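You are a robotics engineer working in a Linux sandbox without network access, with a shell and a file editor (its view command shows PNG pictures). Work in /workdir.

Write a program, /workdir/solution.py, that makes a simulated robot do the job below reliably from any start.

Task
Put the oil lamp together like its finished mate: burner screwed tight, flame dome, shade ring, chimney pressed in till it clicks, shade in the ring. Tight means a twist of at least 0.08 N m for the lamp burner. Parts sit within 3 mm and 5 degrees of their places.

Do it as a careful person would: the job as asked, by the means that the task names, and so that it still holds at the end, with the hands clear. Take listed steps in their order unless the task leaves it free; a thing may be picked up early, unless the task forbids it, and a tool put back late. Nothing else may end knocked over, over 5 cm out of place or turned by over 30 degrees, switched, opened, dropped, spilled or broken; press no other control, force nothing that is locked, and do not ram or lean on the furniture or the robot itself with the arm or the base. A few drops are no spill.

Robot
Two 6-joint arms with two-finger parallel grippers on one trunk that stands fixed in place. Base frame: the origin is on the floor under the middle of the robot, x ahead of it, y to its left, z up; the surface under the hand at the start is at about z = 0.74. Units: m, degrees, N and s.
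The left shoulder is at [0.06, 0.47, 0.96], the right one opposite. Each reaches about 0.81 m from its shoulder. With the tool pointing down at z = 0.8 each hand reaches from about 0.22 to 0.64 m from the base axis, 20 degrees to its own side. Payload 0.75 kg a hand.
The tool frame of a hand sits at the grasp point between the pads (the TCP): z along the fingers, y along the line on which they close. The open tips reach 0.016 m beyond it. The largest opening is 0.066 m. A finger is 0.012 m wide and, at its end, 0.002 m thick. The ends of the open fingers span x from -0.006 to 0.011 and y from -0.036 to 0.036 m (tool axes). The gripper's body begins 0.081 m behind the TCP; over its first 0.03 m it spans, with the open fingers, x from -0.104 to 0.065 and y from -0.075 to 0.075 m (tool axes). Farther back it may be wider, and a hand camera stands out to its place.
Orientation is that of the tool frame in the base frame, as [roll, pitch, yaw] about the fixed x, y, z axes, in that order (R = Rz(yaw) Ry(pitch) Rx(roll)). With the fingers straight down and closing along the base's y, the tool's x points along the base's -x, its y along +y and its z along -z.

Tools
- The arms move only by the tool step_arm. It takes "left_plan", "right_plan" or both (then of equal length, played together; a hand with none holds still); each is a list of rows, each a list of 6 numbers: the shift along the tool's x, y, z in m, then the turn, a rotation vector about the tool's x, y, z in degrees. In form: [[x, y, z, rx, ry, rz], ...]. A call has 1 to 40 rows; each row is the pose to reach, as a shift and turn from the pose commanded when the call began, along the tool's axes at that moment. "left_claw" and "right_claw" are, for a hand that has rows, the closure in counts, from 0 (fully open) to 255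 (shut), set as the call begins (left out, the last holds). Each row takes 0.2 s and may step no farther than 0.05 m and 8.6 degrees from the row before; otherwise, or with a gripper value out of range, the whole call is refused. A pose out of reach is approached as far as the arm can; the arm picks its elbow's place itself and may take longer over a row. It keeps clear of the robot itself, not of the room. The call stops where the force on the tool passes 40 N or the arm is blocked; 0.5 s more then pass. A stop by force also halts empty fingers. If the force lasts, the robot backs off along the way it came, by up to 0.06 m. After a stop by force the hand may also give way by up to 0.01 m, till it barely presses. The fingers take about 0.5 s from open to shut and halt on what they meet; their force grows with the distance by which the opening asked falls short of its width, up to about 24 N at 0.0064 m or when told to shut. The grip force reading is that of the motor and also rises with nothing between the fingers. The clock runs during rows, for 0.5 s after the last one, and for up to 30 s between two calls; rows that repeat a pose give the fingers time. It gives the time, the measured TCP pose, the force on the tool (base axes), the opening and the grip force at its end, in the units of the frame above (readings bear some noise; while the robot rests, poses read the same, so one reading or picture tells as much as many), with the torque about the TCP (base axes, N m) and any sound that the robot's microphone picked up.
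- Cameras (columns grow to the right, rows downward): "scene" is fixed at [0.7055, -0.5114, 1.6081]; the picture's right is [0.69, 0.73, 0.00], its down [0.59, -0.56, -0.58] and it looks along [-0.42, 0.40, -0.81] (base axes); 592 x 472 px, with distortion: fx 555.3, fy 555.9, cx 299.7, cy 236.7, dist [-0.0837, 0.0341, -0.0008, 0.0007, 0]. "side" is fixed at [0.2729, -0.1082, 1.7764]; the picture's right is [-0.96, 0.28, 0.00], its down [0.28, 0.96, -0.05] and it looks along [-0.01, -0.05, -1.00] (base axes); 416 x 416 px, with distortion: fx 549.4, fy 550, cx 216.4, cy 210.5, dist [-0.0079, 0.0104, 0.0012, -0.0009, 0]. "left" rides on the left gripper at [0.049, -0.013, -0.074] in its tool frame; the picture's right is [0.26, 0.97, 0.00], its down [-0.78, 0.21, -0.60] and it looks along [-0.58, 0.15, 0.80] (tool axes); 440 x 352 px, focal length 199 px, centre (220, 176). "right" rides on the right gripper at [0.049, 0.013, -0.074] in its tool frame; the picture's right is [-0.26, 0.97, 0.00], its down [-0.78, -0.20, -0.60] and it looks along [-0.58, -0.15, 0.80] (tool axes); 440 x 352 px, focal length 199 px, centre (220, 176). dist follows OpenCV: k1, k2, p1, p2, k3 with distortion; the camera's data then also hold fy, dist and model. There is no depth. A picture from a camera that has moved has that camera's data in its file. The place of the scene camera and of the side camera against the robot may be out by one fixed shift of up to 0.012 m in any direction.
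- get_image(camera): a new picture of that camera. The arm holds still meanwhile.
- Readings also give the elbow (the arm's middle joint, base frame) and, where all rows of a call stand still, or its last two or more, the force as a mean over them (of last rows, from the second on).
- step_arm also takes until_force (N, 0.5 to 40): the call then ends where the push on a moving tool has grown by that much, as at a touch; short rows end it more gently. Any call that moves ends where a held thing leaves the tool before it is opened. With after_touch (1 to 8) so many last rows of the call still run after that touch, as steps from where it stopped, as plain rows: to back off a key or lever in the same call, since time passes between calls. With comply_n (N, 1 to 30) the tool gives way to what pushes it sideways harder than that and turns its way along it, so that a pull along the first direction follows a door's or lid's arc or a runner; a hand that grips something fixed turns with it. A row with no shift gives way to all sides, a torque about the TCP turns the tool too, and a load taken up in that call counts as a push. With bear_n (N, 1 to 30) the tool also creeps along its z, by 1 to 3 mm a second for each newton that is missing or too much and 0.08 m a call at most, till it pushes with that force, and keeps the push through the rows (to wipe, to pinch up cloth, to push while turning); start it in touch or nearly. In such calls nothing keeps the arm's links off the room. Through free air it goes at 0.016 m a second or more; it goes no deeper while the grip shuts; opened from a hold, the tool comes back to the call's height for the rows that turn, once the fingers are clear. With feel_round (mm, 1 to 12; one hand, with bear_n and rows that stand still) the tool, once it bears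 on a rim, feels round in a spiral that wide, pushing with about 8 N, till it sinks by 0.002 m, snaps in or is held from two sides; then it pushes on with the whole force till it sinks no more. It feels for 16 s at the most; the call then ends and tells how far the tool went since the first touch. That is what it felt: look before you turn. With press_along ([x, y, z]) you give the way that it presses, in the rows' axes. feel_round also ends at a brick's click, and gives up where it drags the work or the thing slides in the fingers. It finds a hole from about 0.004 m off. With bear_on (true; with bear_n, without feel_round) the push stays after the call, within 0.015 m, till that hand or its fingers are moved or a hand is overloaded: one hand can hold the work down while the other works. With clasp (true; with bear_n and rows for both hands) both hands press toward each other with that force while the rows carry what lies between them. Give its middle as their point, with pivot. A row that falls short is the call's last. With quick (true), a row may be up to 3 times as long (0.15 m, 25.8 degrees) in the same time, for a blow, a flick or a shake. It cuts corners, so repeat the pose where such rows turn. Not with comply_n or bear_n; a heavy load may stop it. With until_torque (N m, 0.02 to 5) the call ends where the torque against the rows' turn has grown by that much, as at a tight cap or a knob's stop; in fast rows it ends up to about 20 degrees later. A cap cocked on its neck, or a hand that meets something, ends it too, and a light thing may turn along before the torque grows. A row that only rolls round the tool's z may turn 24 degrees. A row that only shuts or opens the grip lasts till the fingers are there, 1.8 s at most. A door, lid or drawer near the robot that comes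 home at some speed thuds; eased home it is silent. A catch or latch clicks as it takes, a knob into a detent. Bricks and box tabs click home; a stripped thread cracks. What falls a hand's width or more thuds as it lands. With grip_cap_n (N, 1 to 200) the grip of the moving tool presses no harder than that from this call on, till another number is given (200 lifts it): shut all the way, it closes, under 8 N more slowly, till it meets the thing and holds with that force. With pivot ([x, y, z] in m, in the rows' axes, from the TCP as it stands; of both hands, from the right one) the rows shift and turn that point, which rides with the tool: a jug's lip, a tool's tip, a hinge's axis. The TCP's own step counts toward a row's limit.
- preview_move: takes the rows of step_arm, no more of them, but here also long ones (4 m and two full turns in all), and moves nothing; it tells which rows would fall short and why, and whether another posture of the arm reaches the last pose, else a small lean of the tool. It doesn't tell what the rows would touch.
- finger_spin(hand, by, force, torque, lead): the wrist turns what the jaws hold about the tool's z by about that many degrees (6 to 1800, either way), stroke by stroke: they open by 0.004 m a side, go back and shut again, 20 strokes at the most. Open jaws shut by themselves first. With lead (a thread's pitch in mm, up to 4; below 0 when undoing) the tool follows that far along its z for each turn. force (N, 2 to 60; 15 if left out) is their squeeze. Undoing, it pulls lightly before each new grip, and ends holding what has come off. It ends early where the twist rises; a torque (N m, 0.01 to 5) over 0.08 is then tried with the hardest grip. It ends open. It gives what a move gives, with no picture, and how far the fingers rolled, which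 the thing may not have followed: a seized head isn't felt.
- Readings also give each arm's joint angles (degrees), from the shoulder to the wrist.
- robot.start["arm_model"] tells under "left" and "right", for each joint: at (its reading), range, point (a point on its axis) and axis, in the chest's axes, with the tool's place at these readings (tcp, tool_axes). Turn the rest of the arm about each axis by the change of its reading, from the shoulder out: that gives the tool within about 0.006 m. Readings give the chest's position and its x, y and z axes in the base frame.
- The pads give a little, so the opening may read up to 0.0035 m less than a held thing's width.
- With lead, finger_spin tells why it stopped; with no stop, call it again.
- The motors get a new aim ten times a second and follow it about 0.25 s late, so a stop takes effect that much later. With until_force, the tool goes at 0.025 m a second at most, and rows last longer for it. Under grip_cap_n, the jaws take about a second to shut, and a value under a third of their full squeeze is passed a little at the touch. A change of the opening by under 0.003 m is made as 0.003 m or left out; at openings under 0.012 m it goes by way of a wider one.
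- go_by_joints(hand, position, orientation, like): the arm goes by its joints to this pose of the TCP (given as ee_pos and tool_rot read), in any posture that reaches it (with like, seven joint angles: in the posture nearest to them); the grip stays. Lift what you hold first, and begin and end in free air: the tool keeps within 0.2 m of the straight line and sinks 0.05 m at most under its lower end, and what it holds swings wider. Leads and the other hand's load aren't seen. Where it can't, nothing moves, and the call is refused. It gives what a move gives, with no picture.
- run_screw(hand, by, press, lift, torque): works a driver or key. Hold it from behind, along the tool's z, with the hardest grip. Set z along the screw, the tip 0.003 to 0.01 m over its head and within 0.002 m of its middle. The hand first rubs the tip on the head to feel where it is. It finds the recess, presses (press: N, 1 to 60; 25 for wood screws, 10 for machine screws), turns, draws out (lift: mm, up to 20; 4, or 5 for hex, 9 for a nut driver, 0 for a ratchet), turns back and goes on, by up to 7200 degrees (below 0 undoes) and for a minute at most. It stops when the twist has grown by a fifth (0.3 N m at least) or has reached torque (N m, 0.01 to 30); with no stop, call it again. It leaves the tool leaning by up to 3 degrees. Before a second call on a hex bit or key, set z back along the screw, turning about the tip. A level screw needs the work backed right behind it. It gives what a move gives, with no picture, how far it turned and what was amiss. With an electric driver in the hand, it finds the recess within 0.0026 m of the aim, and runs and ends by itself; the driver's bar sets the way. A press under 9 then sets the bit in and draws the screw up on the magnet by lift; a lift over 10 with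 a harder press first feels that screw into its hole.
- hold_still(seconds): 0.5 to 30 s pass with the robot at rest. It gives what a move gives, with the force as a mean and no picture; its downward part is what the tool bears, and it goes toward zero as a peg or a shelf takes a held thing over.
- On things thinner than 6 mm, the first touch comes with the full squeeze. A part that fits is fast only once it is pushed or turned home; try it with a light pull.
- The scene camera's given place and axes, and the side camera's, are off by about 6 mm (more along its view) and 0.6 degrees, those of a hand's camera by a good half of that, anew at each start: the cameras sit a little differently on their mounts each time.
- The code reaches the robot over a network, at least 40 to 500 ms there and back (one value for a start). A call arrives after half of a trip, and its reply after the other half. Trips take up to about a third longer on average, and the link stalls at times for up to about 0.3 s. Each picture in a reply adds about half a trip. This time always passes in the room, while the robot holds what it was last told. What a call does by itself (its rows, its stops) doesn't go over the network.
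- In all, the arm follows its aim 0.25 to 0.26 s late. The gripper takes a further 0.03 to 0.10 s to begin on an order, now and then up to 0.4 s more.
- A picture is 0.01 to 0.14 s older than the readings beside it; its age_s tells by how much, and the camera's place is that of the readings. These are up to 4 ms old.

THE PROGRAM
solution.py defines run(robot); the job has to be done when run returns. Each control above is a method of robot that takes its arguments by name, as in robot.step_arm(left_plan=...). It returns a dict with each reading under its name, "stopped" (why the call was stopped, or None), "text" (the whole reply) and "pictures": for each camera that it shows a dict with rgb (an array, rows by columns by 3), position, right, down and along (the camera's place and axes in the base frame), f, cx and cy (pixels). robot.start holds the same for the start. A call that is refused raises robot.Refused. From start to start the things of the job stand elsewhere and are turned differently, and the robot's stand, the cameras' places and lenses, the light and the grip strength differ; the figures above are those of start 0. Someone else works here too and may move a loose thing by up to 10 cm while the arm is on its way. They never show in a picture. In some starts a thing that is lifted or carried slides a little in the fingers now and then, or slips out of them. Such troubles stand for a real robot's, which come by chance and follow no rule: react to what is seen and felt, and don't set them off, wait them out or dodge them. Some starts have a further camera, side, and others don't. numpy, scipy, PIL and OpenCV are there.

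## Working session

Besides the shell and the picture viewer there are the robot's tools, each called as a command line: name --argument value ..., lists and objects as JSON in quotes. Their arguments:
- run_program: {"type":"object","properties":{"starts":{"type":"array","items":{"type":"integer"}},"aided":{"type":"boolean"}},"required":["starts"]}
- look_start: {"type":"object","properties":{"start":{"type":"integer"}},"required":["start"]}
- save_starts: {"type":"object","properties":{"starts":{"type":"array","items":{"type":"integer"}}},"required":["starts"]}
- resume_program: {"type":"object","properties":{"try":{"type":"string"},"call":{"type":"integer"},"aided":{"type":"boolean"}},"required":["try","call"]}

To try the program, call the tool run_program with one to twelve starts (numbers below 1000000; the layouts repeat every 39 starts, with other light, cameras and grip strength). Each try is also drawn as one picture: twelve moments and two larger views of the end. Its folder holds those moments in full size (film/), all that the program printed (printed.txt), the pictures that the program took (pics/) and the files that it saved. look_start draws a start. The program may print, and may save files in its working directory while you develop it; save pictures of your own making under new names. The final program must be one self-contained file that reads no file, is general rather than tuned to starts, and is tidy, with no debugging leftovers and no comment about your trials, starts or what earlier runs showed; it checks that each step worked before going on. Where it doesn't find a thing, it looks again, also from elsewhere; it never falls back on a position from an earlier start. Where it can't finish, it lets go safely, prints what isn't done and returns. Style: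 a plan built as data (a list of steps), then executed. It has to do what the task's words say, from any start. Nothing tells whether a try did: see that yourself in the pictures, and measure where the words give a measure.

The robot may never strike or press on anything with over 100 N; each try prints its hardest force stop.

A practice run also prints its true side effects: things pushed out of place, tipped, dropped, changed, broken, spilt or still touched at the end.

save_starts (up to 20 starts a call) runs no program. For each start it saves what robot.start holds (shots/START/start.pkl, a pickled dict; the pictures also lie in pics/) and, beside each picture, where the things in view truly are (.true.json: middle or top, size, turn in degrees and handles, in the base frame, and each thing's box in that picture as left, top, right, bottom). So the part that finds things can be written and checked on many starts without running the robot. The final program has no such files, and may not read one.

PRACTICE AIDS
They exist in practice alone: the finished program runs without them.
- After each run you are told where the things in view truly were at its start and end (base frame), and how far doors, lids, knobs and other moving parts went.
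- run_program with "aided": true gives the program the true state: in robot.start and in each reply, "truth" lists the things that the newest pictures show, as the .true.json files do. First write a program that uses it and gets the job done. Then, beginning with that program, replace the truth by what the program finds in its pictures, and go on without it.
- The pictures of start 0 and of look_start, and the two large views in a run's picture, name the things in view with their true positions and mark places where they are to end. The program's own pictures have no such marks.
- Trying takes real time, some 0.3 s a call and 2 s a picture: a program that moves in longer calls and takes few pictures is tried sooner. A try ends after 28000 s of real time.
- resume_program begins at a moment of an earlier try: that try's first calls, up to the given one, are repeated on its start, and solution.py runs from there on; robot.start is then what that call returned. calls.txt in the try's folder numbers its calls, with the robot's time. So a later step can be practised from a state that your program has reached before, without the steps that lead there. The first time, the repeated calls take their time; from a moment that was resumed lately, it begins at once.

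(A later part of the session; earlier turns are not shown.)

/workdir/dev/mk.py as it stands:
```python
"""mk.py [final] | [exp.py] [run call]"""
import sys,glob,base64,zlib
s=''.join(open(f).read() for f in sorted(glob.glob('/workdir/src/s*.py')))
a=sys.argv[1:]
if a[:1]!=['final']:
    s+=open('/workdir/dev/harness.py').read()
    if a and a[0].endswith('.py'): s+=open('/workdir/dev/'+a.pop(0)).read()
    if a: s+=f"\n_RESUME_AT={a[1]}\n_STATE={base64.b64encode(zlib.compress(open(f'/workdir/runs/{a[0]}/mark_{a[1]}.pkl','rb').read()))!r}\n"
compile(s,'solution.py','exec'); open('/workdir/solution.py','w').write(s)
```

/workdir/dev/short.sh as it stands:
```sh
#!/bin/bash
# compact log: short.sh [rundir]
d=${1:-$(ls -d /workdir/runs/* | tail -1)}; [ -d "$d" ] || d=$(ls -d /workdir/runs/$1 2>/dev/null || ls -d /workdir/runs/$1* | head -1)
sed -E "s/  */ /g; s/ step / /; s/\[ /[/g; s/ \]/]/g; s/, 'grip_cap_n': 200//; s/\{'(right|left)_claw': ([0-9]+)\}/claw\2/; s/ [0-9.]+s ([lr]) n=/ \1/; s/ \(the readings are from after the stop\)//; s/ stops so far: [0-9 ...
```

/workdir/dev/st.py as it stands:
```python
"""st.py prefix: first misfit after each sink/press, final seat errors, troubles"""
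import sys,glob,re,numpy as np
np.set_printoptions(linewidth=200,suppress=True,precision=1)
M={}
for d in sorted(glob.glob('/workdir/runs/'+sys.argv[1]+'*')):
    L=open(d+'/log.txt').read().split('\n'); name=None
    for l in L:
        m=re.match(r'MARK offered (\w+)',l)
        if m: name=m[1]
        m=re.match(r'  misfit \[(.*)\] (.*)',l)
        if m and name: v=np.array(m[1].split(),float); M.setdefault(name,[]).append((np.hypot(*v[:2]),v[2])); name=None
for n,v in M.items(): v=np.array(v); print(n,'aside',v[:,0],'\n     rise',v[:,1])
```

```bash
cd /workdir && ls runs | tail -14; for d in runs/032*; do echo == $d; grep -v '^$' $d/printed.txt | cut -c1-220 | head -12; done; python3 dev/st.py 032
```

```text
031_start32
031_start33
032_start21
032_start22
032_start23
032_start24
032_start26
032_start28
032_start29
032_start30
032_start31
032_start32
032_start35
032_start36
== runs/032_start21
Trouble when I came to set the shade ring on the burner: the ring is not between the fingers.
Trouble when I came to press the chimney in till it clicks: the chimney is not between the fingers.
Trouble when I came to set the shade in the ring: the shade is not between the fingers.
The lamp is put together.
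== runs/032_start22
The lamp is put together.
== runs/032_start23
Trouble when I came to press the chimney in till it clicks: the chimney is not between the fingers.
Trouble when I came to set the shade in the ring: the shade does not go down onto its seat.
The lamp is put together.
== runs/032_start24
The lamp is put together.
== runs/032_start26
The lamp is put together.
== runs/032_start28
Trouble when I came to set the shade in the ring: the shade is not between the fingers.
The lamp is put together.
== runs/032_start29
The lamp is put together.
== runs/032_start30
The lamp is put together.
== runs/032_start31
Trouble when I came to set the shade ring on the burner: the ring is not between the fingers.
The lamp is put together.
== runs/032_start32
Trouble when I came to press the chimney in till it clicks: the chimney is not between the fingers.
Trouble when I came to set the shade in the ring: the shade is not between the fingers.
The lamp is put together.
== runs/032_start35
The lamp is put together.
== runs/032_start36
The lamp is put together.
burner aside [0.3 1.1 1.3 2.  0.5 1.2 2.1 1.8 0.5 1.1 3.9 1. ] 
     rise [3.4 3.2 3.1 4.9 1.8 2.4 2.5 2.8 3.  3.8 3.2 3.4]
dome aside [1.5 2.3 1.4 1.9 1.  1.2 1.8 0.5 1.1 2.1 0.8 2.3] 
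     rise [-0.3 -0.8  0.2 -0.2 -1.2 -1.2 -0.9 -1.4 -0.3 -0.9 -1.7 -0.4]
ring aside [0.8 1.1 1.7 3.3 1.3 1.5 1.1 0.8 0.7 2.2 1.7 0.9] 
     rise [-0.1 -0.5 -0.4  2.6 -0.8 -0.4 -1.1 -0.7 -0.7 -0.7 -0.3 -1.1]
chimney aside [0.6 1.3 2.4 1.7 2.9 0.2 0.8 1.4 0.9 0.7 1.5 0.3] 
     rise [1.3 0.7 1.2 0.6 4.8 0.7 0.5 0.2 0.8 0.  1.3 0.3]
shade aside [2.3 3.2 2.2 2.8 2.9 3.5 3.3 4.7 4.1 2.1 4.1 3.7] 
     rise [ 1.3 -0.2  3.6 -0.6 -0.3  0.7 -0.1  0.8  0.5 -0.2  0.4 -0.4]
```

```bash
cd /workdir && dev/short.sh 032_start36 | grep -n -B14 -A8 'stopped' | grep -v torque | cut -c1-260 | head -120
```

```text
64->> regrip right
65->> leave right burner font 0.021573337316416082
66-#35 r5 [330.9 -186.8 854.6] g45.2
67- press 0 moved [0.02 -0.01 0.01 -0.05 -0. 0.27] lag [0.02 0.33 0.03 -0.07 0. 0.27]
68-#36 r3 claw0 [331.1 -186.9 854.7] g65.9
69-#37 r7 [331.4 -185.9 876.4] g65.9
70-#38 r15 [332.6 -185.5 879.2] g65.9
71-#39 look right sh:0.91/0.3/2 fo:0.95/0.8/0 bu:0.79/1.0/2 | err fo[3.3 -0.7 0.] sh[3.5 -0.4 0.5] bu[2.9 -0.9 -0.8]t0.6/0
72-#40 r6 [327.4 -182.3 872.8] g65.9
73-#41 r4 [327.6 -183.3 870.5] g65.9
74- settle [0.06 0.82 -0.16] [0.44 -0.39 0.38] q [46. 16. 107. 1. 57. -154.]
75-#42 r3 claw255 [328. -183.9 870.2] g39.4
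76-#43 r5 [327.9 -184.5 868.5] g39.4
77- press 16 moved [-0.07 0.21 0.02 -0.05 -0.07 -0.12] lag [-0.05 -0.86 -0.98 0.1 -0.18 -0.12]
79->> regrip right
80->> leave right burner font 0.009037991420955713
81-#45 r5 [335.3 -184.9 866.9] g39.4
82- press 0 moved [-0.09 0.01 -0.02 0.09 0.1 -0.71] lag [-0.07 0.31 0.01 0.09 0.15 -0.71]
83-#46 r3 claw0 [335.4 -184.8 867.8] g65.9
84-#47 r6 [337.8 -182.2 882.7] g65.9
85-#48 r15 [338.3 -180.8 886.] g65.9
86-#49 look right sh:0.86/0.4/3 fo:0.91/0.8/3 bu:0.76/1.0/4 | err fo[3. -0.7 0.] sh[2.5 -1. 0.5] bu[2.1 -0.6 -0.4]t0.8/0
87-#50 125.4s go_b r n=0 [339.3 -180.5 886.4] g65.9
88-#51 r7 [328.9 -184.4 870.9] g65.9
89- settle [0.91 0.46 0.92] [0.19 -0.12 -0.05] q [46. 16. 106. 0. 58. -153.]
90-#52 r3 claw255 [328.3 -184.5 870.3] g39.8
91-#53 r5 [327.7 -184.6 868.5] g39.8
92- press 16 moved [0.11 0.2 0.09 -0.18 -0.16 0.1] lag [0.13 -0.85 -0.91 -0.06 -0.24 0.1]
94->> regrip right
95->> leave right burner font 0.008089468451594025
96-#55 r5 [334.8 -186. 866.4] g39.8
97- press 0 moved [0.01 0.02 -0.03 -0.08 0.11 -0.23] lag [0.02 0.33 -0.01 -0.07 0.13 -0.22]
98-#56 r3 claw0 [334.9 -186.1 866.9] g65.5
99-#57 r5 [337.1 -183.6 881.4] g65.5
100-#58 r15 [337.4 -182.9 882.5] g65.5
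101-#59 look right sh:0.93/0.4/1 fo:0.95/0.8/2 bu:0.82/1.0/3 | err fo[1.7 -1.3 0.] sh[2.1 -1.2 0.5] bu[1.9 -1.5 0.]t0.8/0
--
109->> regrip right
110->> leave right burner font 0.0077163162860104315
111-#65 r5 [332.5 -191.6 864.9] g39.4
112- press 0 moved [0.02 0.01 -0.01 -0.04 0.04 0.24] lag [0.04 0.31 0.02 -0.03 0. 0.27]
113-#66 r3 claw0 [331.6 -190.5 865.8] g65.5
114-#67 r5 [332.6 -191.4 873.8] g65.5
115-#68 r15 [333.4 -190.3 876.6] g65.5
116-#69 look right sh:0.90/0.4/1 fo:0.93/0.8/3 bu:0.78/1.0/3 | err fo[1. -1.2 0.] sh[2.4 -1.1 0.5] bu[1.6 -0.6 -0.]t1.1/0
117-#70 r6 [329.7 -188. 870.] g65.5
118-#71 r2 [329.2 -188.3 868.2] g65.5
119- settle [0.36 0.12 0.5] [0.05 -0.04 0.25] q [46. 16. 107. 1. 58. -153.]
120-#72 r3 claw255 [329.1 -188.1 868.] g39.4
121-#73 r5 [329. -188.5 865.6] g39.4
122- press 16 moved [0.05 0.39 -0.03 -0.02 -0.04 0.21] lag [0.07 -0.67 -1.08 0.18 -0.08 0.21]
124-#75 r5 [336.7 -187.3 863.8] g39.4
125- press 16 moved [0.01 -0.08 0.12 -0.09 -0.22 -0.27] lag [0.04 -1.14 -0.9 0.23 0.03 -0.26]
127->> leave right burner font
128-#77 r5 [335.4 -187.6 864.] g39.4
129- press 0 moved [0.01 0.01 -0.02 -0.02 0.13 -0.08] lag [0.03 0.3 -0.06 -0.02 0.16 -0.08]
130-#78 r3 claw0 [335.6 -188.1 864.4] g65.9
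131-#79 r8 [337.4 -185.6 899.9] g65.9
132-#80 look right fo:0.86/0.9/0 sh:0.96/1.0/0 bu:0.93/1.0/6 ms:0.83/0.4/14 ma:0.88/1.0/11 do:1.00/1.0/4 ch:0.69/0.8/1 | err fo[2. -0.9 0.] do[2.1 -1.1 0.5] sh[2.3 -1.5 0.5] bu[2.2 -1.3 0.2]t1.3/0 ch[0.3 -2.3 0.1]
133- seat burner [0. -0. 0.]
134-MARK burner 80
```

```bash
cd /workdir && grep -n 'stopped' runs/032_start36/log.txt | cut -c1-420; echo; dev/short.sh 032_start23 | awk '/STEP set the shade in/{f=1} f' | cut -c1-250 | head -150
```

```text
78:#44 114.1s step r n=38 {'until_torque': 0.1} [ 335.1 -184.6  866.8] gap 39.4 F [-4.1, -3.3, -1.0] [0.31, -0.18, -0.08] stops so far: 1, the hardest at 40 N stopped in row 30 (right hand): the force on the tool passed its limit at 40 N (the readings are from after the stop); the commanded pose is now the measured one
93:#54 142.4s step r n=38 {'until_torque': 0.1} [ 334.8 -185.9  866.4] gap 39.8 F [-3.3, -2.7, 1.7] [0.29, -0.17, -0.06] stops so far: 2, the hardest at 40 N stopped in row 30 (right hand): the force on the tool passed its limit at 40 N (the readings are from after the stop); the commanded pose is now the measured one
123:#74 201.7s step r n=38 {'until_torque': 0.1} [ 336.5 -187.3  863.9] gap 39.4 F [-1.1, -2.4, 0.4] [0.11, 0.02, -0.14] stops so far: 2, the hardest at 40 N stopped in row 24 (right hand): the torque grew by the amount asked; the commanded pose is now the measured one
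126:#76 205.0s step r n=15 {'until_torque': 0.1} [ 335.6 -187.3  863.9] gap 39.4 F [-1.8, -1.0, 0.4] [0.13, 0.01, -0.05] stops so far: 2, the hardest at 40 N stopped in row 3 (right hand): the torque grew by the amount asked; the commanded pose is now the measured one

STEP set the shade in the ring
>> pick shade ('right',0.62,30,[32.0,25.0,96.0,32.0,42.0,-67.0])
#209 r3 claw0 [369.7 41.3 983.] g65.6
#210 r26 [448.5 -144.5 880.2] g65.6
#211 look right sh:0.97/0.7/2 fo:0.96/0.3/1 ma:0.94/0.8/1 | err fo[4.3 0.7 0.] sh[4.8 0.8 0.6]
#212 r8 [447.9 -142.6 833.6] g65.6
 settle [0.42 0.9 1.6] [-0.01 -0.13 0.19] q [32. 30. 98. 37. 36. -73.]
#213 look right sh:0.89/0.7/1 ma:0.93/0.4/0 | err sh[4.7 1. 0.6]
#214 r6 [447.5 -142.9 818.1] g65.6
 settle [-0.11 0.11 1.16] [-0.1 -0.04 0.26] q [32. 31. 99. 39. 35. -76.]
#215 look right sh:0.79/0.7/1 ma:0.96/0.3/0 ri:0.87/0.2/1 | err ri[3.7 0.8 -0.5]t0.1/0 sh[4.7 0.9 0.6]
#216 r3 claw255 [447.3 -142.6 817.9] g49.0
#217 look right sh:0.83/0.6/1 ma:0.93/0.3/0 | err sh[5.1 2.6 0.3]t2.1/0
#218 r9 [445.9 -143.9 855.1] g49.0
#219 look right sh:0.82/0.6/0 fo:0.97/0.2/0 ma:0.93/0.8/0 | err fo[3.9 0.9 0.] sh[5.5 2.2 -0.1]t2.5/0
#220 r28 [368.9 39.2 1077.3] g49.0
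#221 look right sh:0.76/0.6/0 ms:0.82/0.2/1 ma:0.96/0.4/2 | err sh[4.7 1.7 1.5]t0.3/2
>> align right shade 0.124
#222 r8 [369.2 40.4 1048.8] g49.0
#223 r4 [369.2 40.4 1049.1] g49.0
#224 r4 [369.5 40.3 1049.5] g49.0
 settle [-0.76 -0.91 1.32] [-0.02 0.02 0.03] q [58. 29. 55. 3. 64. -6.]
#225 look right sh:0.81/0.6/0 ma:0.88/0.3/0 | err sh[4.5 1.2 0.3]t0.1/2
#226 look scene ms:0.87/0.8/1 ma:0.94/0.7/0 sh:0.96/0.6/1 fo:0.89/0.8/0 ri:0.92/0.7/1 bu:0.73/0.4/0 ch:0.94/0.5/1 | err fo[3.9 0.7 0.] ri[3.8 0.7 -0.5]t0.1/0 sh[4.8 0.9 0.2]t0.1/2 bu[4.3 0.2 1.1]t0.5/0 ch[3.8 0.7 0.1]t0.0/0
#227 look side sh:0.99/0.4/6 ms:0.93/0.9/1 ma:0.92/0.6/0 ri:0.99/0.3/1 | err ri[3.7 0.5 -0.5]t0.1/0 sh[5.1 0.5 0.3]t0.9/2
>> align right shade 0.016
#228 r13 [369.5 42.1 940.1] g49.0
#229 r5 [370.4 41.1 938.] g49.0
#230 r7 [370.1 41.3 938.8] g49.0
 settle [-0.79 -0.83 -1.96] [-0.2 0.39 -0.13] q [58. 32. 71. 4. 46. -8.]
#231 look right sh:0.78/0.4/0 ch:0.71/0.5/4 | err sh[5. 1.2 3.2]t1.3/1 ch[3.8 0.4 -0.1]t0.1/0
MARK offered shade 231
>> sink right shade 0
#232 r10 [371.8 43.2 925.3] g49.0
 misfit [-2.08 -0.73 3.6] 1.0
#233 look right sh:0.80/0.4/0 ch!:0.86/0.6/28 | err sh[5.8 1.9 3.6]t0.9/0
#234 r17 [371.5 42.9 925.3] g49.0
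#235 r7 [372.2 43.7 925.4] g49.0
 misfit [-3.13 -1.07 3.33] 1.0
#236 r16 [371.2 41.9 925.2] g49.0
#237 r5 [371.9 43.6 925.3] g49.0
 misfit [-3. -1.17 3.58] 1.2
#238 r17 [370.4 41.6 925.3] g49.0
#239 r5 [371.2 42.2 925.3] g49.0
 misfit [-1.19 -0.1 3.56] 0.7
PRINT Trouble when I came to set the shade in the ring: the shade does not go down onto its seat.
>> recover
#240 r3 claw255 [371.2 42.3 925.3] g49.0
>> leave right shade font
#241 r5 [371.2 42.3 925.3] g49.0
 press 0 moved [0. 0. 0. 0. 0. 0.] lag [0.02 0.49 0.08 0.07 -0.25 0.01]
#242 r3 claw0 [371.3 42.5 924.6] g66.0
#243 r10 [369.9 41. 982.] g66.0
#244 look right sh:0.95/0.5/0 ma:0.91/0.2/1 ch:0.82/0.6/6 | err sh[4.2 0.2 0.1]t0.1/0 ch[4.4 1.3 0.]t0.1/0
MARK shade 244
STEP clear the hands and check the lamp
>> inspect shade
#245 r3 claw0 [370.2 41.1 983.] g66.0
#246 r15 [311.3 -38.8 923.1] g66.0
#247 look right sh:0.93/0.6/0 fo:0.92/0.8/0 ri:0.87/0.2/1 ma:0.95/0.7/0 ch:0.75/0.6/2 | err fo[4.4 1.4 0.] ri[5.3 1.5 -0.5]t0.1/0 sh[4.3 -0.1 0.2]t0.3/0 ch[4.4 1.4 0.2]t0.0/0
 inspected burner[0.25 0.55 0.44] dome[0.25 -0.11 0.1] ring[0.07 -0.18 0.12] chimney[0.07 0.11 0.05] shade[0.4 1.12 0.33]
#248 r21 [213.3 -468.7 1023.8] g66.0
#249 look scene ms:0.85/0.8/0 ma:0.92/0.7/0 sh:0.95/0.7/1 fo:0.86/0.8/1 ch!:0.17/0.5/-1 | err fo[4.2 1. 0.] sh[4.2 -0.3 0.1]t0.1/0
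#250 look side sh:0.97/0.9/1 ms:0.94/0.9/1 ma:0.95/0.6/0 | err sh[4.4 -0.3 0.]t0.2/0
MARK shade 250
PRINT The lamp is put together.
real 784 cpu 50
```

```bash
cd /workdir && python3 dev/mk.py
```

```text
(no output)
```

run_program --starts '[76,77,78,79,80,81,82,83,84,85,86,87]' --aided true

```text
start 76: the program ran to its end; ended at 476 s after 232 calls; force stops 0; side effects: none; picture: runs/033_start76/film.png
truly, at the start (base frame, m): china lamp font middle [0.467, -0.155, 0.788], turned -78.0 degrees; flame dome middle [0.242, -0.227, 0.753], turned 120.0 degrees; shade ring middle [0.401, 0.035, 0.744], turned 147.0 degrees; lamp shade middle [0.446, -0.33, 0.774], turned 141.0 degrees; lamp burner middle [0.313, -0.189, 0.76], turned 54.0 degrees; lamp chimney middle [0.608, -0.364, 0.76], turned -134.0 degrees; new idler wheel middle [0.308, 0.25, 0.745], turned -90.0 degrees; cracked idler wheel middle [0.398, 0.245, 0.745], turned -90.0 degrees; finished oil lamp middle [0.698, -0.12, 0.851], turned -120.0 degrees; green scrap tray middle [0.513, 0.225, 0.751], turned -90.0 degrees
truly, at the end (base frame, m): china lamp font middle [0.469, -0.161, 0.788], turned -82.0 degrees; flame dome middle [0.47, -0.16, 0.868], turned -24.0 degrees; shade ring middle [0.469, -0.16, 0.853], turned 150.0 degrees; lamp shade middle [0.47, -0.161, 0.885], turned -167.0 degrees; lamp chimney middle [0.469, -0.161, 0.908], turned 173.0 degrees; portable record player middle [0.428, 0.44, 0.796], turned -90.0 degrees; turntable platter middle [0.368, 0.668, 0.76], turned -90.0 degrees; new idler wheel middle [0.308, 0.25, 0.745], turned -90.0 degrees; cracked idler wheel middle [0.398, 0.245, 0.745], turned -90.0 degrees
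Trouble when I came to press the chimney in till it clicks: the chimney is not where it was.
The lamp is put together.

start 77: the program ran to its end; ended at 496 s after 248 calls; force stops 0; side effects: none; picture: runs/033_start77/film.png
truly, at the start (base frame, m): china lamp font middle [0.446, -0.187, 0.788], turned -150.0 degrees; flame dome middle [0.448, -0.082, 0.753], turned -99.0 degrees; shade ring middle [0.397, 0.09, 0.744], turned 150.0 degrees; lamp shade middle [0.283, -0.376, 0.774], turned 71.0 degrees; lamp burner middle [0.365, -0.044, 0.76], turned -9.0 degrees; lamp chimney middle [0.304, -0.21, 0.76], turned 155.0 degrees; cracked idler wheel middle [0.398, 0.245, 0.745], turned -90.0 degrees; new idler wheel middle [0.308, 0.25, 0.745], turned -90.0 degrees; green scrap tray middle [0.513, 0.225, 0.751], turned -90.0 degrees; finished oil lamp middle [0.698, -0.12, 0.851], turned -120.0 degrees; tent card middle [0.678, 0.0, 0.765], turned -90.0 degrees
truly, at the end (base frame, m): china lamp font middle [0.446, -0.185, 0.788], turned -158.0 degrees; flame dome middle [0.446, -0.185, 0.868], turned -48.0 degrees; shade ring middle [0.446, -0.184, 0.853], turned 121.0 degrees; lamp shade middle [0.446, -0.185, 0.885], turned 36.0 degrees; lamp chimney middle [0.446, -0.185, 0.908], turned 13.0 degrees; portable record player middle [0.428, 0.44, 0.796], turned -90.0 degrees; turntable platter middle [0.368, 0.668, 0.76], turned -90.0 degrees; new idler wheel middle [0.308, 0.25, 0.745], turned -90.0 degrees; cracked idler wheel middle [0.398, 0.245, 0.745], turned -90.0 degrees
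The lamp is put together.

start 78: the program ran to its end; ended at 406 s after 214 calls; force stops 0; side effects: none; picture: runs/033_start78/film.png
truly, at the start (base frame, m): china lamp font middle [0.447, -0.204, 0.788], turned -74.0 degrees; flame dome middle [0.402, -0.116, 0.753], turned 82.0 degrees; shade ring middle [0.505, -0.012, 0.744], turned -53.0 degrees; lamp shade middle [0.465, -0.384, 0.774], turned -4.0 degrees; lamp burner middle [0.283, -0.115, 0.76], turned -24.0 degrees; lamp chimney middle [0.278, -0.407, 0.76], turned 40.0 degrees; cracked idler wheel middle [0.398, 0.245, 0.745], turned -90.0 degrees; new idler wheel middle [0.308, 0.25, 0.745], turned -90.0 degrees; green scrap tray middle [0.513, 0.225, 0.751], turned -90.0 degrees; finished oil lamp middle [0.698, -0.12, 0.851], turned -120.0 degrees; tent card middle [0.678, 0.0, 0.765], turned -90.0 degrees
truly, at the end (base frame, m): china lamp font middle [0.446, -0.205, 0.788], turned -76.0 degrees; flame dome middle [0.446, -0.204, 0.868], turned 114.0 degrees; shade ring middle [0.447, -0.204, 0.853], turned -93.0 degrees; lamp shade middle [0.446, -0.205, 0.885], turned -9.0 degrees; lamp burner middle [0.451, -0.206, 0.849], turned -15.0 degrees; lamp chimney middle [0.446, -0.205, 0.908], turned -122.0 degrees; portable record player middle [0.428, 0.44, 0.796], turned -90.0 degrees; turntable platter middle [0.368, 0.668, 0.76], turned -90.0 degrees; new idler wheel middle [0.308, 0.25, 0.745], turned -90.0 degrees; cracked idler wheel middle [0.398, 0.245, 0.745], turned -90.0 degrees
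The lamp is put together.

start 79: the program ran to its end; ended at 491 s after 277 calls; force stops 0; side effects: none; picture: runs/033_start79/film.png
truly, at the start (base frame, m): china lamp font middle [0.461, -0.105, 0.788], turned -38.0 degrees; flame dome middle [0.521, -0.399, 0.753], turned 136.0 degrees; shade ring middle [0.542, 0.056, 0.744], turned 151.0 degrees; lamp shade middle [0.409, -0.284, 0.774], turned 75.0 degrees; lamp burner middle [0.323, -0.049, 0.76], turned 174.0 degrees; lamp chimney middle [0.609, -0.216, 0.76], turned 142.0 degrees; new idler wheel middle [0.358, 0.3, 0.745], turned -90.0 degrees; cracked idler wheel middle [0.448, 0.295, 0.745], turned -90.0 degrees; green scrap tray middle [0.563, 0.275, 0.751], turned -90.0 degrees
truly, at the end (base frame, m): china lamp font middle [0.46, -0.105, 0.788], turned -45.0 degrees; flame dome middle [0.459, -0.105, 0.868], turned 133.0 degrees; shade ring middle [0.46, -0.105, 0.853], turned 104.0 degrees; lamp shade middle [0.461, -0.106, 0.885], turned 54.0 degrees; lamp burner middle [0.456, -0.108, 0.849], turned -140.0 degrees; lamp chimney middle [0.46, -0.105, 0.908], turned -50.0 degrees; new idler wheel middle [0.358, 0.3, 0.745], turned -90.0 degrees; portable record player middle [0.478, 0.49, 0.796], turned -90.0 degrees; cracked idler wheel middle [0.448, 0.295, 0.745], turned -90.0 degrees; turntable platter middle [0.418, 0.718, 0.76], turned -90.0 degrees
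The lamp is put together.

start 80: the program ran to its end; ended at 467 s after 217 calls; force stops 0; side effects: none; picture: runs/033_start80/film.png
truly, at the start (base frame, m): china lamp font middle [0.298, -0.117, 0.788], turned 28.0 degrees; flame dome middle [0.206, -0.004, 0.753], turned 55.0 degrees; shade ring middle [0.379, 0.117, 0.744], turned 180.0 degrees; lamp shade middle [0.508, -0.273, 0.774], turned 86.0 degrees; lamp burner middle [0.492, -0.135, 0.76], turned -76.0 degrees; lamp chimney middle [0.506, 0.012, 0.76], turned -127.0 degrees; cracked idler wheel middle [0.348, 0.345, 0.745], turned -90.0 degrees; green scrap tray middle [0.463, 0.325, 0.751], turned -90.0 degrees; finished oil lamp middle [0.648, -0.02, 0.851], turned -120.0 degrees; new idler wheel middle [0.258, 0.35, 0.745], turned -90.0 degrees; tent card middle [0.628, 0.1, 0.765], turned -90.0 degrees
truly, at the end (base frame, m): china lamp font middle [0.303, -0.129, 0.788], turned 12.0 degrees; flame dome middle [0.303, -0.13, 0.868], turned -75.0 degrees; shade ring middle [0.303, -0.129, 0.853], turned 121.0 degrees; lamp shade middle [0.304, -0.128, 0.885], turned 118.0 degrees; lamp burner middle [0.307, -0.126, 0.849], turned 47.0 degrees; lamp chimney middle [0.303, -0.129, 0.908], turned -21.0 degrees; portable record player middle [0.378, 0.54, 0.796], turned -90.0 degrees; new idler wheel middle [0.258, 0.35, 0.745], turned -90.0 degrees; cracked idler wheel middle [0.348, 0.345, 0.745], turned -90.0 degrees; green scrap tray middle [0.463, 0.325, 0.751], turned -90.0 degrees; turntable platter middle [0.318, 0.768, 0.76], turned -90.0 degrees
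The lamp is put together.

start 81: the program ran to its end; ended at 514 s after 238 calls; force stops 0; side effects: none; picture: runs/033_start81/film.png
truly, at the start (base frame, m): china lamp font middle [0.401, -0.389, 0.788], turned 178.0 degrees; flame dome middle [0.335, -0.121, 0.753], turned -24.0 degrees; shade ring middle [0.409, 0.076, 0.744], turned -38.0 degrees; lamp shade middle [0.275, -0.385, 0.774], turned -94.0 degrees; lamp burner middle [0.396, -0.275, 0.76], turned 65.0 degrees; lamp chimney middle [0.476, -0.127, 0.76], turned -30.0 degrees; portable record player middle [0.428, 0.44, 0.796], turned -90.0 degrees; turntable platter middle [0.368, 0.668, 0.76], turned -90.0 degrees; cracked idler wheel middle [0.398, 0.245, 0.745], turned -90.0 degrees; new idler wheel middle [0.308, 0.25, 0.745], turned -90.0 degrees; green scrap tray middle [0.513, 0.225, 0.751], turned -90.0 degrees; leaflet middle [0.767, 0.44, 0.873], turned -90.0 degrees
truly, at the end (base frame, m): china lamp font middle [0.4, -0.399, 0.788], turned 177.0 degrees; shade ring middle [0.4, -0.398, 0.853], turned -104.0 degrees; lamp shade middle [0.4, -0.398, 0.885], turned -18.0 degrees; lamp chimney middle [0.4, -0.399, 0.908], turned 173.0 degrees; portable record player middle [0.428, 0.44, 0.796], turned -90.0 degrees; turntable platter middle [0.368, 0.668, 0.76], turned -90.0 degrees; new idler wheel middle [0.308, 0.25, 0.745], turned -90.0 degrees; cracked idler wheel middle [0.398, 0.245, 0.745], turned -90.0 degrees
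The lamp is put together.

start 82: the program ran to its end; ended at 542 s after 288 calls; force stops 0; side effects: none; picture: runs/033_start82/film.png
truly, at the start (base frame, m): china lamp font middle [0.552, -0.203, 0.788], turned -50.0 degrees; flame dome middle [0.563, -0.294, 0.753], turned -92.0 degrees; shade ring middle [0.592, 0.023, 0.744], turned 130.0 degrees; lamp shade middle [0.39, -0.187, 0.774], turned 157.0 degrees; lamp burner middle [0.408, -0.026, 0.76], turned 5.0 degrees; lamp chimney middle [0.355, -0.391, 0.76], turned 176.0 degrees; new idler wheel middle [0.358, 0.25, 0.745], turned -90.0 degrees; cracked idler wheel middle [0.448, 0.245, 0.745], turned -90.0 degrees; green scrap tray middle [0.563, 0.225, 0.751], turned -90.0 degrees; finished oil lamp middle [0.748, -0.12, 0.851], turned -120.0 degrees; tent card middle [0.728, 0.0, 0.765], turned -90.0 degrees
truly, at the end (base frame, m): china lamp font middle [0.546, -0.206, 0.788], turned -48.0 degrees; flame dome middle [0.546, -0.205, 0.868], turned -127.0 degrees; shade ring middle [0.547, -0.205, 0.853], turned 19.0 degrees; lamp shade middle [0.548, -0.206, 0.885], turned 105.0 degrees; lamp burner middle [0.548, -0.201, 0.849], turned 71.0 degrees; lamp chimney middle [0.546, -0.206, 0.908], turned -163.0 degrees; portable record player middle [0.478, 0.44, 0.796], turned -90.0 degrees; new idler wheel middle [0.358, 0.25, 0.745], turned -90.0 degrees; cracked idler wheel middle [0.448, 0.245, 0.745], turned -90.0 degrees
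Trouble when I came to set the shade ring on the burner: the ring does not go down onto its seat.
Trouble when I came to set the shade ring on the burner: the ring does not go down onto its seat.
Trouble when I came to set the shade ring on the burner: the ring does not go down onto its seat.
The lamp is put together.

start 83: the program ran to its end; ended at 637 s after 307 calls; force stops 0; side effects: none; picture: runs/033_start83/film.png
truly, at the start (base frame, m): china lamp font middle [0.468, -0.117, 0.788], turned -90.0 degrees; flame dome middle [0.529, 0.029, 0.753], turned 158.0 degrees; shade ring middle [0.489, 0.143, 0.744], turned -96.0 degrees; lamp shade middle [0.38, -0.236, 0.774], turned -160.0 degrees; lamp burner middle [0.611, -0.09, 0.76], turned -68.0 degrees; lamp chimney middle [0.578, -0.255, 0.76], turned -42.0 degrees
truly, at the end (base frame, m): china lamp font middle [0.354, -0.002, 0.788], turned -80.0 degrees; flame dome middle [0.355, -0.002, 0.868], turned 139.0 degrees; shade ring middle [0.355, -0.002, 0.853], turned -116.0 degrees; lamp shade middle [0.355, -0.001, 0.885], turned -98.0 degrees; lamp burner middle [0.359, -0.003, 0.849], turned -10.0 degrees; lamp chimney middle [0.354, -0.002, 0.908], turned 39.0 degrees; new idler wheel middle [0.358, 0.4, 0.745], turned -90.0 degrees
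The lamp is put together.

start 84: the program ran to its end; ended at 434 s after 245 calls; force stops 0; side effects: none; picture: runs/033_start84/film.png
truly, at the start (base frame, m): china lamp font middle [0.469, -0.289, 0.788], turned 93.0 degrees; flame dome middle [0.385, -0.303, 0.753], turned 75.0 degrees; shade ring middle [0.361, 0.028, 0.744], turned 160.0 degrees; lamp shade middle [0.46, -0.496, 0.774], turned -96.0 degrees; lamp burner middle [0.306, -0.199, 0.76], turned -10.0 degrees; lamp chimney middle [0.431, -0.129, 0.76], turned 102.0 degrees; cracked idler wheel middle [0.348, 0.195, 0.745], turned -90.0 degrees; green scrap tray middle [0.463, 0.175, 0.751], turned -90.0 degrees; new idler wheel middle [0.258, 0.2, 0.745], turned -90.0 degrees; tent card middle [0.628, -0.05, 0.765], turned -90.0 degrees; finished oil lamp middle [0.648, -0.17, 0.851], turned -120.0 degrees; portable record player middle [0.378, 0.39, 0.796], turned -90.0 degrees
truly, at the end (base frame, m): china lamp font middle [0.456, -0.279, 0.788], turned 46.0 degrees; flame dome middle [0.456, -0.279, 0.868], turned 115.0 degrees; shade ring middle [0.456, -0.279, 0.853], turned 152.0 degrees; lamp shade middle [0.456, -0.278, 0.885], turned -103.0 degrees; lamp burner middle [0.461, -0.279, 0.849], turned -2.0 degrees; lamp chimney middle [0.456, -0.279, 0.908], turned 100.0 degrees; portable record player middle [0.378, 0.39, 0.796], turned -90.0 degrees; new idler wheel middle [0.258, 0.2, 0.745], turned -90.0 degrees; cracked idler wheel middle [0.348, 0.195, 0.745], turned -90.0 degrees
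The lamp is put together.

start 85: the program ran to its end; ended at 481 s after 275 calls; force stops 0; side effects: none; picture: runs/033_start85/film.png
truly, at the start (base frame, m): china lamp font middle [0.557, -0.243, 0.788], turned 40.0 degrees; flame dome middle [0.429, -0.244, 0.753], turned 129.0 degrees; shade ring middle [0.402, -0.031, 0.744], turned -81.0 degrees; lamp shade middle [0.308, -0.25, 0.774], turned -48.0 degrees; lamp burner middle [0.522, -0.068, 0.76], turned -19.0 degrees; lamp chimney middle [0.243, 0.015, 0.76], turned -11.0 degrees; finished oil lamp middle [0.648, 0.03, 0.851], turned -120.0 degrees; tent card middle [0.628, 0.15, 0.765], turned -90.0 degrees; green scrap tray middle [0.463, 0.375, 0.751], turned -90.0 degrees; cracked idler wheel middle [0.348, 0.395, 0.745], turned -90.0 degrees
truly, at the end (base frame, m): china lamp font middle [0.546, -0.243, 0.788], turned 19.0 degrees; flame dome middle [0.546, -0.243, 0.868], turned 80.0 degrees; shade ring middle [0.546, -0.243, 0.853], turned -92.0 degrees; lamp shade middle [0.547, -0.244, 0.885], turned -113.0 degrees; lamp burner middle [0.551, -0.242, 0.849], turned 4.0 degrees; lamp chimney middle [0.546, -0.243, 0.908], turned 99.0 degrees
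The lamp is put together.

start 86: the program ran to its end; ended at 460 s after 247 calls; force stops 0; side effects: none; picture: runs/033_start86/film.png
truly, at the start (base frame, m): china lamp font middle [0.276, -0.07, 0.788], turned -52.0 degrees; flame dome middle [0.296, -0.169, 0.753], turned -91.0 degrees; shade ring middle [0.43, 0.066, 0.744], turned 109.0 degrees; lamp shade middle [0.297, -0.321, 0.774], turned 139.0 degrees; lamp burner middle [0.424, -0.197, 0.76], turned -24.0 degrees; lamp chimney middle [0.416, -0.089, 0.76], turned 38.0 degrees; cracked idler wheel middle [0.348, 0.295, 0.745], turned -90.0 degrees; green scrap tray middle [0.463, 0.275, 0.751], turned -90.0 degrees; new idler wheel middle [0.258, 0.3, 0.745], turned -90.0 degrees; tent card middle [0.628, 0.05, 0.765], turned -90.0 degrees; finished oil lamp middle [0.648, -0.07, 0.851], turned -120.0 degrees; portable record player middle [0.378, 0.49, 0.796], turned -90.0 degrees
truly, at the end (base frame, m): china lamp font middle [0.275, -0.073, 0.788], turned -65.0 degrees; flame dome middle [0.275, -0.073, 0.868], turned -172.0 degrees; shade ring middle [0.275, -0.072, 0.853], turned 111.0 degrees; lamp shade middle [0.275, -0.071, 0.885], turned 109.0 degrees; lamp burner middle [0.271, -0.07, 0.849], turned 144.0 degrees; lamp chimney middle [0.275, -0.073, 0.908], turned -32.0 degrees; portable record player middle [0.378, 0.49, 0.796], turned -90.0 degrees; new idler wheel middle [0.258, 0.3, 0.745], turned -90.0 degrees; cracked idler wheel middle [0.348, 0.295, 0.745], turned -90.0 degrees; turntable platter middle [0.318, 0.718, 0.76], turned -90.0 degrees; green scrap tray middle [0.463, 0.275, 0.751], turned -90.0 degrees
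The lamp is put together.

start 87: the program ran to its end; ended at 457 s after 223 calls; force stops 0; side effects: none; picture: runs/033_start87/film.png
truly, at the start (base frame, m): china lamp font middle [0.35, -0.1, 0.788], turned 177.0 degrees; flame dome middle [0.479, -0.103, 0.753], turned -128.0 degrees; shade ring middle [0.335, 0.163, 0.744], turned 79.0 degrees; lamp shade middle [0.385, -0.251, 0.774], turned -143.0 degrees; lamp burner middle [0.354, 0.039, 0.76], turned 48.0 degrees; lamp chimney middle [0.518, -0.189, 0.76], turned 23.0 degrees; finished oil lamp middle [0.648, 0.03, 0.851], turned -120.0 degrees; cracked idler wheel middle [0.348, 0.395, 0.745], turned -90.0 degrees; tent card middle [0.628, 0.15, 0.765], turned -90.0 degrees; green scrap tray middle [0.463, 0.375, 0.751], turned -90.0 degrees; new idler wheel middle [0.258, 0.4, 0.745], turned -90.0 degrees
truly, at the end (base frame, m): china lamp font middle [0.351, -0.103, 0.788], turned -176.0 degrees; flame dome middle [0.351, -0.103, 0.868], turned -168.0 degrees; shade ring middle [0.352, -0.103, 0.853], turned 4.0 degrees; lamp shade middle [0.352, -0.103, 0.885], turned -103.0 degrees; lamp burner middle [0.35, -0.098, 0.849], turned 98.0 degrees; lamp chimney middle [0.351, -0.103, 0.908], turned -49.0 degrees; new idler wheel middle [0.258, 0.4, 0.745], turned -90.0 degrees; cracked idler wheel middle [0.348, 0.395, 0.745], turned -90.0 degrees; portable record player middle [0.378, 0.59, 0.796], turned -90.0 degrees; green scrap tray middle [0.463, 0.375, 0.751], turned -90.0 degrees; turntable platter middle [0.318, 0.818, 0.76], turned -90.0 degrees
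The lamp is put together.
```

```bash
cd /workdir && dev/short.sh 033_start82 | awk '/STEP set the shade ring/{f=1} /STEP press/{f=0} f' | cut -c1-230 | head -190
```

```text
STEP set the shade ring on the burner
>> pick ring ('left',2.74,30,[42.0,61.0,40.0,-6.0,49.0,11.0])
#99 l3 claw15 [223.5 464. 1024.9] g61.9
#100 r26 [226.9 -469.5 1027.3] g41.8
#101 l37 [578.9 19.7 833.] g61.9
#102 look left fo:0.86/0.4/2 ri:0.82/0.9/3 ms!:0.20/0.8/-1 ma:0.98/0.8/1 | err fo[-5.9 0.1 0.] ri[-5.8 -1. 0.5]
turn ring 0.49 0.01 99 130.0
>> pick ring ('left',3.13,30,[39.0,62.0,38.0,8.0,51.0,-16.0])
#103 l3 claw15 [578.7 20. 832.] g61.9
#104 l5 [586.1 27.3 825.9] g61.9
#105 look left ri:0.83/0.9/0 fo:0.92/0.3/0 ms!:0.50/1.0/-1 ma:0.89/1.0/0 | err fo[-6.1 0.1 0.] ri[-5.8 -1. 0.5]
#106 l10 [586.7 27.3 776.] g61.9
#107 l5 [591.4 27.6 777.1] g61.9
 settle [1.55 0.13 0.03] [0.67 -1.17 -0.61] q [39. 67. 39. 8. 45. -18.]
#108 look left ri:0.83/0.9/0 ms!:0.25/0.8/-1 ma:0.84/1.0/0 | err ri[-5.8 -1. 0.5]
#109 l5 [588.8 27.3 775.1] g61.9
 settle [-0.82 0.21 -1.67] [0.51 -0.34 -0.57] q [39. 67. 39. 9. 46. -18.]
#110 look left ri:0.83/0.9/1 ms!:0.22/0.8/-1 ma:0.86/1.0/0 | err ri[-5.8 -1.1 0.5]
#111 l6 [588.7 26. 765.2] g61.9
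#112 l2 [588.5 25.9 763.6] g61.9
#113 l4 [589. 26. 763.9] g62.2
 settle [-0.84 -1.17 0.23] [0.3 -0.51 -0.23] q [39. 68. 38. 9. 44. -18.]
#114 look left ri:0.82/0.8/0 ms!:0.06/0.8/-1 ma:0.89/1.0/0 | err ri[-5.8 -1.1 0.5]
#115 l3 claw255 [591. 27.1 764.2] g46.3
#116 look left ri:0.82/0.7/0 ms!:0.09/0.8/-1 ma:0.86/1.0/1 | err ri[-5.7 -0.7 -0.4]t0.1/0
#117 l10 [590.3 27.9 806.] g46.3
#118 look left ri:0.83/0.7/0 fo:0.84/0.3/0 ms!:0.16/1.0/-1 ma:0.94/0.9/0 | err fo[-6.2 0.2 0.] ri[-5.4 -0.9 0.3]t0.2/0
>> set_down left ring
#119 l25 [337.4 2.7 801.7] g46.3
#120 look left ri:0.84/0.7/0 fo:0.95/0.2/1 sh:0.97/0.4/1 ch:0.84/0.7/0 | err fo[-6. 0.3 0.] ri[-5.9 0.2 0.2]t0.6/1 sh[-5.5 -0.7 0.5] ch[-5.1 0.2 0.2]
#121 l7 [338.8 3.7 776.9] g46.3
#122 look left ri:0.82/0.7/0 sh:0.93/0.4/1 ch:0.92/0.5/0 | err ri[-5.7 -0.7 -0.6]t0.4/0 sh[-5.4 -0.5 0.5] ch[-5.2 0.1 0.2]
#123 l7 [342.5 1.5 765.2] g46.3
 misfit [70.91 284.21 -107.85] 0.4
>> leave left ring None
#124 l5 [342.2 1.4 765.] g46.3
 press 0 moved [0.01 0.02 -0.03 0.03 0.04 0.35] lag [0.07 0.19 0.11 0.18 0. 0.34]
#125 l3 claw15 [344. 1.7 765.] g61.9
#126 l8 [341.1 2.3 789.7] g62.4
#127 look left ri:0.83/1.0/0 sh:0.94/0.6/1 ch:0.95/0.6/0 | err ri[-5.9 -1. 0.5] sh[-5.3 -0.4 0.5] ch[-5.3 0.1 0.2]
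>> pick ring ('right',0.39,20,[58.0,35.0,87.0,10.0,39.0,-25.0])
#128 r3 claw15 [224.3 -470.2 1025.7] g61.7
#129 l29 [222.2 462.7 1025.5] g62.4
#130 r28 [332. 3.1 830.2] g61.7
#131 look right ri:0.80/0.9/1 | err ri[-5.8 -0.6 0.5]
#132 r10 [334.5 2. 775.7] g61.7
 settle [0.38 0.8 2.42] [0.28 0.03 0.12] q [57. 40. 88. 12. 33. -27.]
#133 look right ri:0.82/0.9/0 | err ri[-5.8 -0.5 0.5]
#134 r7 [335.8 2.1 761.7] g61.7
#135 r4 [335.6 2.3 760.3] g61.7
#136 r5 [333.1 0.7 759.] g61.7
 settle [-1.33 -0.84 -0.51] [-0.18 0.38 -0.08] q [58. 42. 88. 12. 31. -27.]
#137 look right ri:0.81/0.8/0 | err ri[-5.8 -0.5 0.5]
#138 r3 claw255 [332.1 1.1 758.9] g46.3
#139 look right ri:0.84/0.7/0 | err ri[-5.7 -0.6 -0.6]t0.1/0
#140 r10 [332. 1. 798.1] g46.3
#141 look right ri:0.87/0.7/0 | err ri[-4.9 0.1 -0.6]t0.1/0
#142 r17 [542.3 -211.4 916.7] g46.3
#143 look right ri:0.87/0.7/0 fo:0.92/0.3/0 bu:0.84/0.4/2 ms:0.85/0.8/3 ma:0.87/0.5/0 do:0.95/0.8/2 | err fo[-6.2 0.3 0.] do[-5.2 0.2 -0.4]t0.0/0 ri[-5.8 0.4 0.]t0.3/0 bu[-5.4 0.1 0.8]t0.2/0
>> align right ring 0.025
#144 r7 [542.4 -207.4 892.3] g46.3
 settle [0.5 -0.14 -0.86] [-0.02 -0.01 -0.1] q [28. 29. 83. 1. 49. -1.]
#145 look right ri:0.88/0.7/0 fo:0.97/0.4/0 bu:0.87/0.6/1 ms:0.83/0.8/1 ma:0.75/0.4/0 do:0.87/0.7/2 | err fo[-6.2 0.3 0.] do[-5.3 0.2 -0.3]t0.1/0 ri[-5.7 0.2 0.]t0.0/0 bu[-5.4 0.1 0.8]t0.2/0
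MARK offered ring 145
>> sink right ring 0
#146 r9 [545.4 -205. 877.1] g46.3
 misfit [4.27 -2.27 9.01] 1.5
#147 look right ri!:0.33/0.6/-1 fo:0.82/0.4/4 bu!:0.46/0.7/-1 ms!:0.25/0.9/-1 do:0.77/0.8/1 ma:0.87/0.3/1 | err fo[-6. -0.5 0.] do[-7.2 -0.5 -0.3]t0.1/1
#148 r13 [543.8 -205.9 876.9] g46.3
#149 r6 [544.4 -205.7 876.7] g46.3
 misfit [2.52 -1.63 8.05] 1.0
#150 r15 [544.2 -205.5 876.8] g46.3
#151 r6 [545.5 -205.3 876.7] g46.3
 misfit [3.49 -2.09 7.52] 1.1
#152 r16 [545.1 -205.2 877.1] g46.3
#153 r6 [545.3 -205.1 876.7] g46.3
 misfit [3.69 -1.71 7.93] 1.0
PRINT Trouble when I came to set the shade ring on the burner: the ring does not go down onto its seat.
>> recover
#154 r3 claw255 [545.3 -205.1 876.7] g46.3
#155 r9 [542.7 -203. 925.6] g46.3
#156 look right ri!:0.41/0.7/-1 fo:0.95/0.3/1 bu:0.62/0.4/0 ms:0.79/0.7/1 ma:0.63/0.5/1 do:0.64/0.6/3 | err fo[-5.2 -0.7 0.] do[-5.5 0.3 -0.3]t0.1/0 bu[-5.6 0.2 0.7]t0.2/0
#157 r2 [541.6 -206.8 920.5] g46.3
#158 look right ri!:0.39/0.7/-1 fo:0.90/0.3/1 bu:0.53/0.4/0 ms:0.87/0.8/1 ma!:0.39/0.5/-1 do:0.60/0.8/1 | err fo[-5.1 -0.6 0.] do[-5.4 0.2 -0.3]t0.1/0 bu[-5.5 0.2 0.8]t0.3/0
>> align right ring 0.025
#159 r7 [542.3 -206.6 897.1] g46.3
#160 r3 [542.1 -206.8 895.1] g46.3
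 settle [0.46 0.73 1.48] [-0.05 -0.2 0.06] q [28. 29. 82. 1. 49. -1.]
#161 look right ri!:0.40/0.7/-1 fo:0.75/0.4/1 bu:0.67/0.7/0 ms:0.81/0.8/3 ma:0.79/0.5/1 do:0.78/0.7/0 | err fo[-5.1 -0.6 0.] do[-5.4 0.2 -0.3]t0.1/0 bu[-5.5 0.2 0.8]t0.3/0
MARK offered ring 161
>> sink right ring 0
#162 r9 [544.7 -205.3 876.7] g46.3
 misfit [3.04 -2.34 7.84] 1.2
#163 look right ri!:0.36/0.6/-1 fo:0.76/0.4/2 bu:0.55/0.7/1 ms!:0.26/0.9/-1 do:0.75/0.8/2 ma:0.90/0.3/1 | err fo[-6.1 -0.5 0.] do[-6.4 -0.7 -0.4]t0.2/0 bu[-5.4 -0.7 0.7]t0.3/0
#164 r13 [543.9 -205.9 876.7] g46.3
#165 r6 [544.4 -205.8 876.5] g46.3
 misfit [2.93 -1.29 7.56] 1.1
#166 r15 [544.1 -205.7 876.6] g46.3
#167 r6 [545. -205. 876.4] g46.3
 misfit [3.94 -1.64 7.63] 1.0
#168 r16 [545.3 -204.6 876.5] g46.3
#169 r6 [545.2 -204.8 876.1] g46.3
 misfit [3.99 -1.83 7.07] 1.2
PRINT Trouble when I came to set the shade ring on the burner: the ring does not go down onto its seat.
>> recover
#170 r3 claw255 [545.2 -204.8 876.1] g46.3
#171 r9 [545.2 -207.5 923.9] g46.3
#172 look right ri!:0.43/0.7/-1 fo:0.95/0.2/0 bu:0.72/0.4/0 ms:0.90/0.7/2 ma:0.57/0.5/0 do:0.56/0.6/1 | err fo[-5.2 -0.5 0.] do[-5.6 -0.7 -0.4]t0.2/0 bu[-5.6 -0.7 0.7]t0.3/0
#173 r2 [540.6 -206.7 919.7] g46.3
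#174 look right ri!:0.39/0.7/-1 fo:0.90/0.3/0 bu:0.61/0.4/0 ms:0.84/0.8/1 ma!:0.15/0.5/-1 do:0.58/0.8/1 | err fo[-5.1 -0.6 0.] do[-5.6 -0.7 -0.4]t0.2/0 bu[-5.6 -0.7 0.7]t0.3/0
>> align right ring 0.025
#175 r7 [540.7 -205.8 896.] g46.3
#176 r4 [540.1 -207.2 894.4] g46.3
#177 r4 [541.1 -206.7 894.3] g46.3
 settle [-0.54 0.28 0.02] [-0.57 -0.17 0.82] q [29. 29. 83. 0. 49. -1.]
#178 look right ri!:0.52/0.7/25 fo:0.81/0.4/1 bu:0.53/0.7/1 ms:0.83/0.8/3 ma:0.73/0.5/1 do:0.74/0.7/1 | err fo[-5. -0.5 0.1] do[-5.5 -0.6 -0.4]t0.2/0 bu[-5.5 -0.6 0.7]t0.3/0
MARK offered ring 178
>> sink right ring 0
#179 r9 [545.4 -204.5 877.1] g46.3
 misfit [4.33 -2.59 8.26] 1.3
#180 look right ri!:0.57/0.6/30 fo:0.76/0.4/5 bu!:0.25/0.7/-1 ms!:0.30/0.9/-1 do:0.61/0.8/1 | err fo[-7.9 -2.4 -1.9] do[-10.4 -4.6 -1.4]t0.2/3
#181 r13 [543. -204.4 876.5] g46.3
#182 r6 [544.4 -204.4 876.2] g46.3
 misfit [3.09 -1.97 6.62] 1.3
#183 r16 [541.7 -204.9 875.9] g46.3
#184 r6 [543.9 -203.9 875.5] g46.3
 misfit [3.33 -0.84 5.49] 1.1
#185 r15 [543.6 -202.6 876.3] g46.3
#186 r6 [544.8 -202.8 876.1] g46.3
 misfit [4.87 -1.27 6.29] 1.4
PRINT Trouble when I came to set the shade ring on the burner: the ring does not go down onto its seat.
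>> recover
#187 r3 claw255 [544.8 -202.8 876.1] g46.3
#188 r9 [544.6 -205.1 923.7] g46.1
#189 look right ri:0.59/0.7/17 fo:0.93/0.2/2 bu:0.72/0.4/2 ms:0.71/0.7/3 ma:0.88/0.5/5 do:0.89/0.8/4 | err fo[-5.8 -1.7 0.1] do[-6.4 -2.9 -0.3]t0.3/0 ri[-5.1 -0.6 -6.]t5.7/21 bu[-6.1 -2. 0.7]t0.4/0
#190 r4 [542.8 -205. 920.7] g46.1
#191 look right ri:0.56/0.7/3 fo:0.85/0.5/3 bu:0.88/0.7/2 ms:0.81/0.9/1 do:0.87/0.7/4 | err fo[-5.7 -1.5 0.1] do[-6.3 -2.7 -0.3]t0.3/0 ri[-5.7 -1.2 -6.4]t0.8/15 bu[-6. -1.7 0.7]t0.4/0
>> align right ring 0.025
#192 r7 [543.5 -202.4 898.] g46.1
#193 r4 [543.3 -204. 895.2] g46.1
 settle [-0.82 0.01 -2.] [-0.12 -0.13 0.26] q [28. 33. 75. 1. 58. 0.]
#194 look right ri:0.56/0.7/1 fo:0.85/0.6/3 bu:0.93/0.7/1 ms:0.82/0.8/5 ma!:0.00/0.5/-1 do:0.92/0.7/4 | err fo[-5.7 -1.3 0.1] do[-6.3 -2.5 -0.3]t0.3/0 ri[-5.3 -1.3 -5.3]t0.5/14 bu[-5.9 -1.6 0.7]t0.4/0
MARK offered ring 194
>> sink right ring 0
#195 r9 [544.7 -203.3 868.3] g46.1
 misfit [1.27 -0.16 -2.48] 0.7
>> leave right ring font
#196 r5 [544.7 -202.9 867.4] g46.1
 press 0 moved [0.02 0.1 0.05 -0.01 -0.15 0.02] lag [-0.02 0.64 0.02 0.03 -0.31 0.01]
#197 r3 claw15 [542.5 -204.1 865.5] g61.9
#198 r9 [541.4 -204.9 908.1] g61.9
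#199 look right ri:0.79/0.9/2 fo:0.94/0.6/4 bu:0.82/0.4/1 ms:0.80/0.8/3 ma:0.91/1.0/1 do:0.95/1.0/3 | err fo[-5.4 -0.4 0.1] do[-6.1 -1.6 -0.2]t0.3/0 ri[-5.9 -0.9 -1.3]t0.2/0 bu[-5.7 -0.7 0.8]t0.4/0
 seat ring [0. -0. 0.]
MARK ring 199
```

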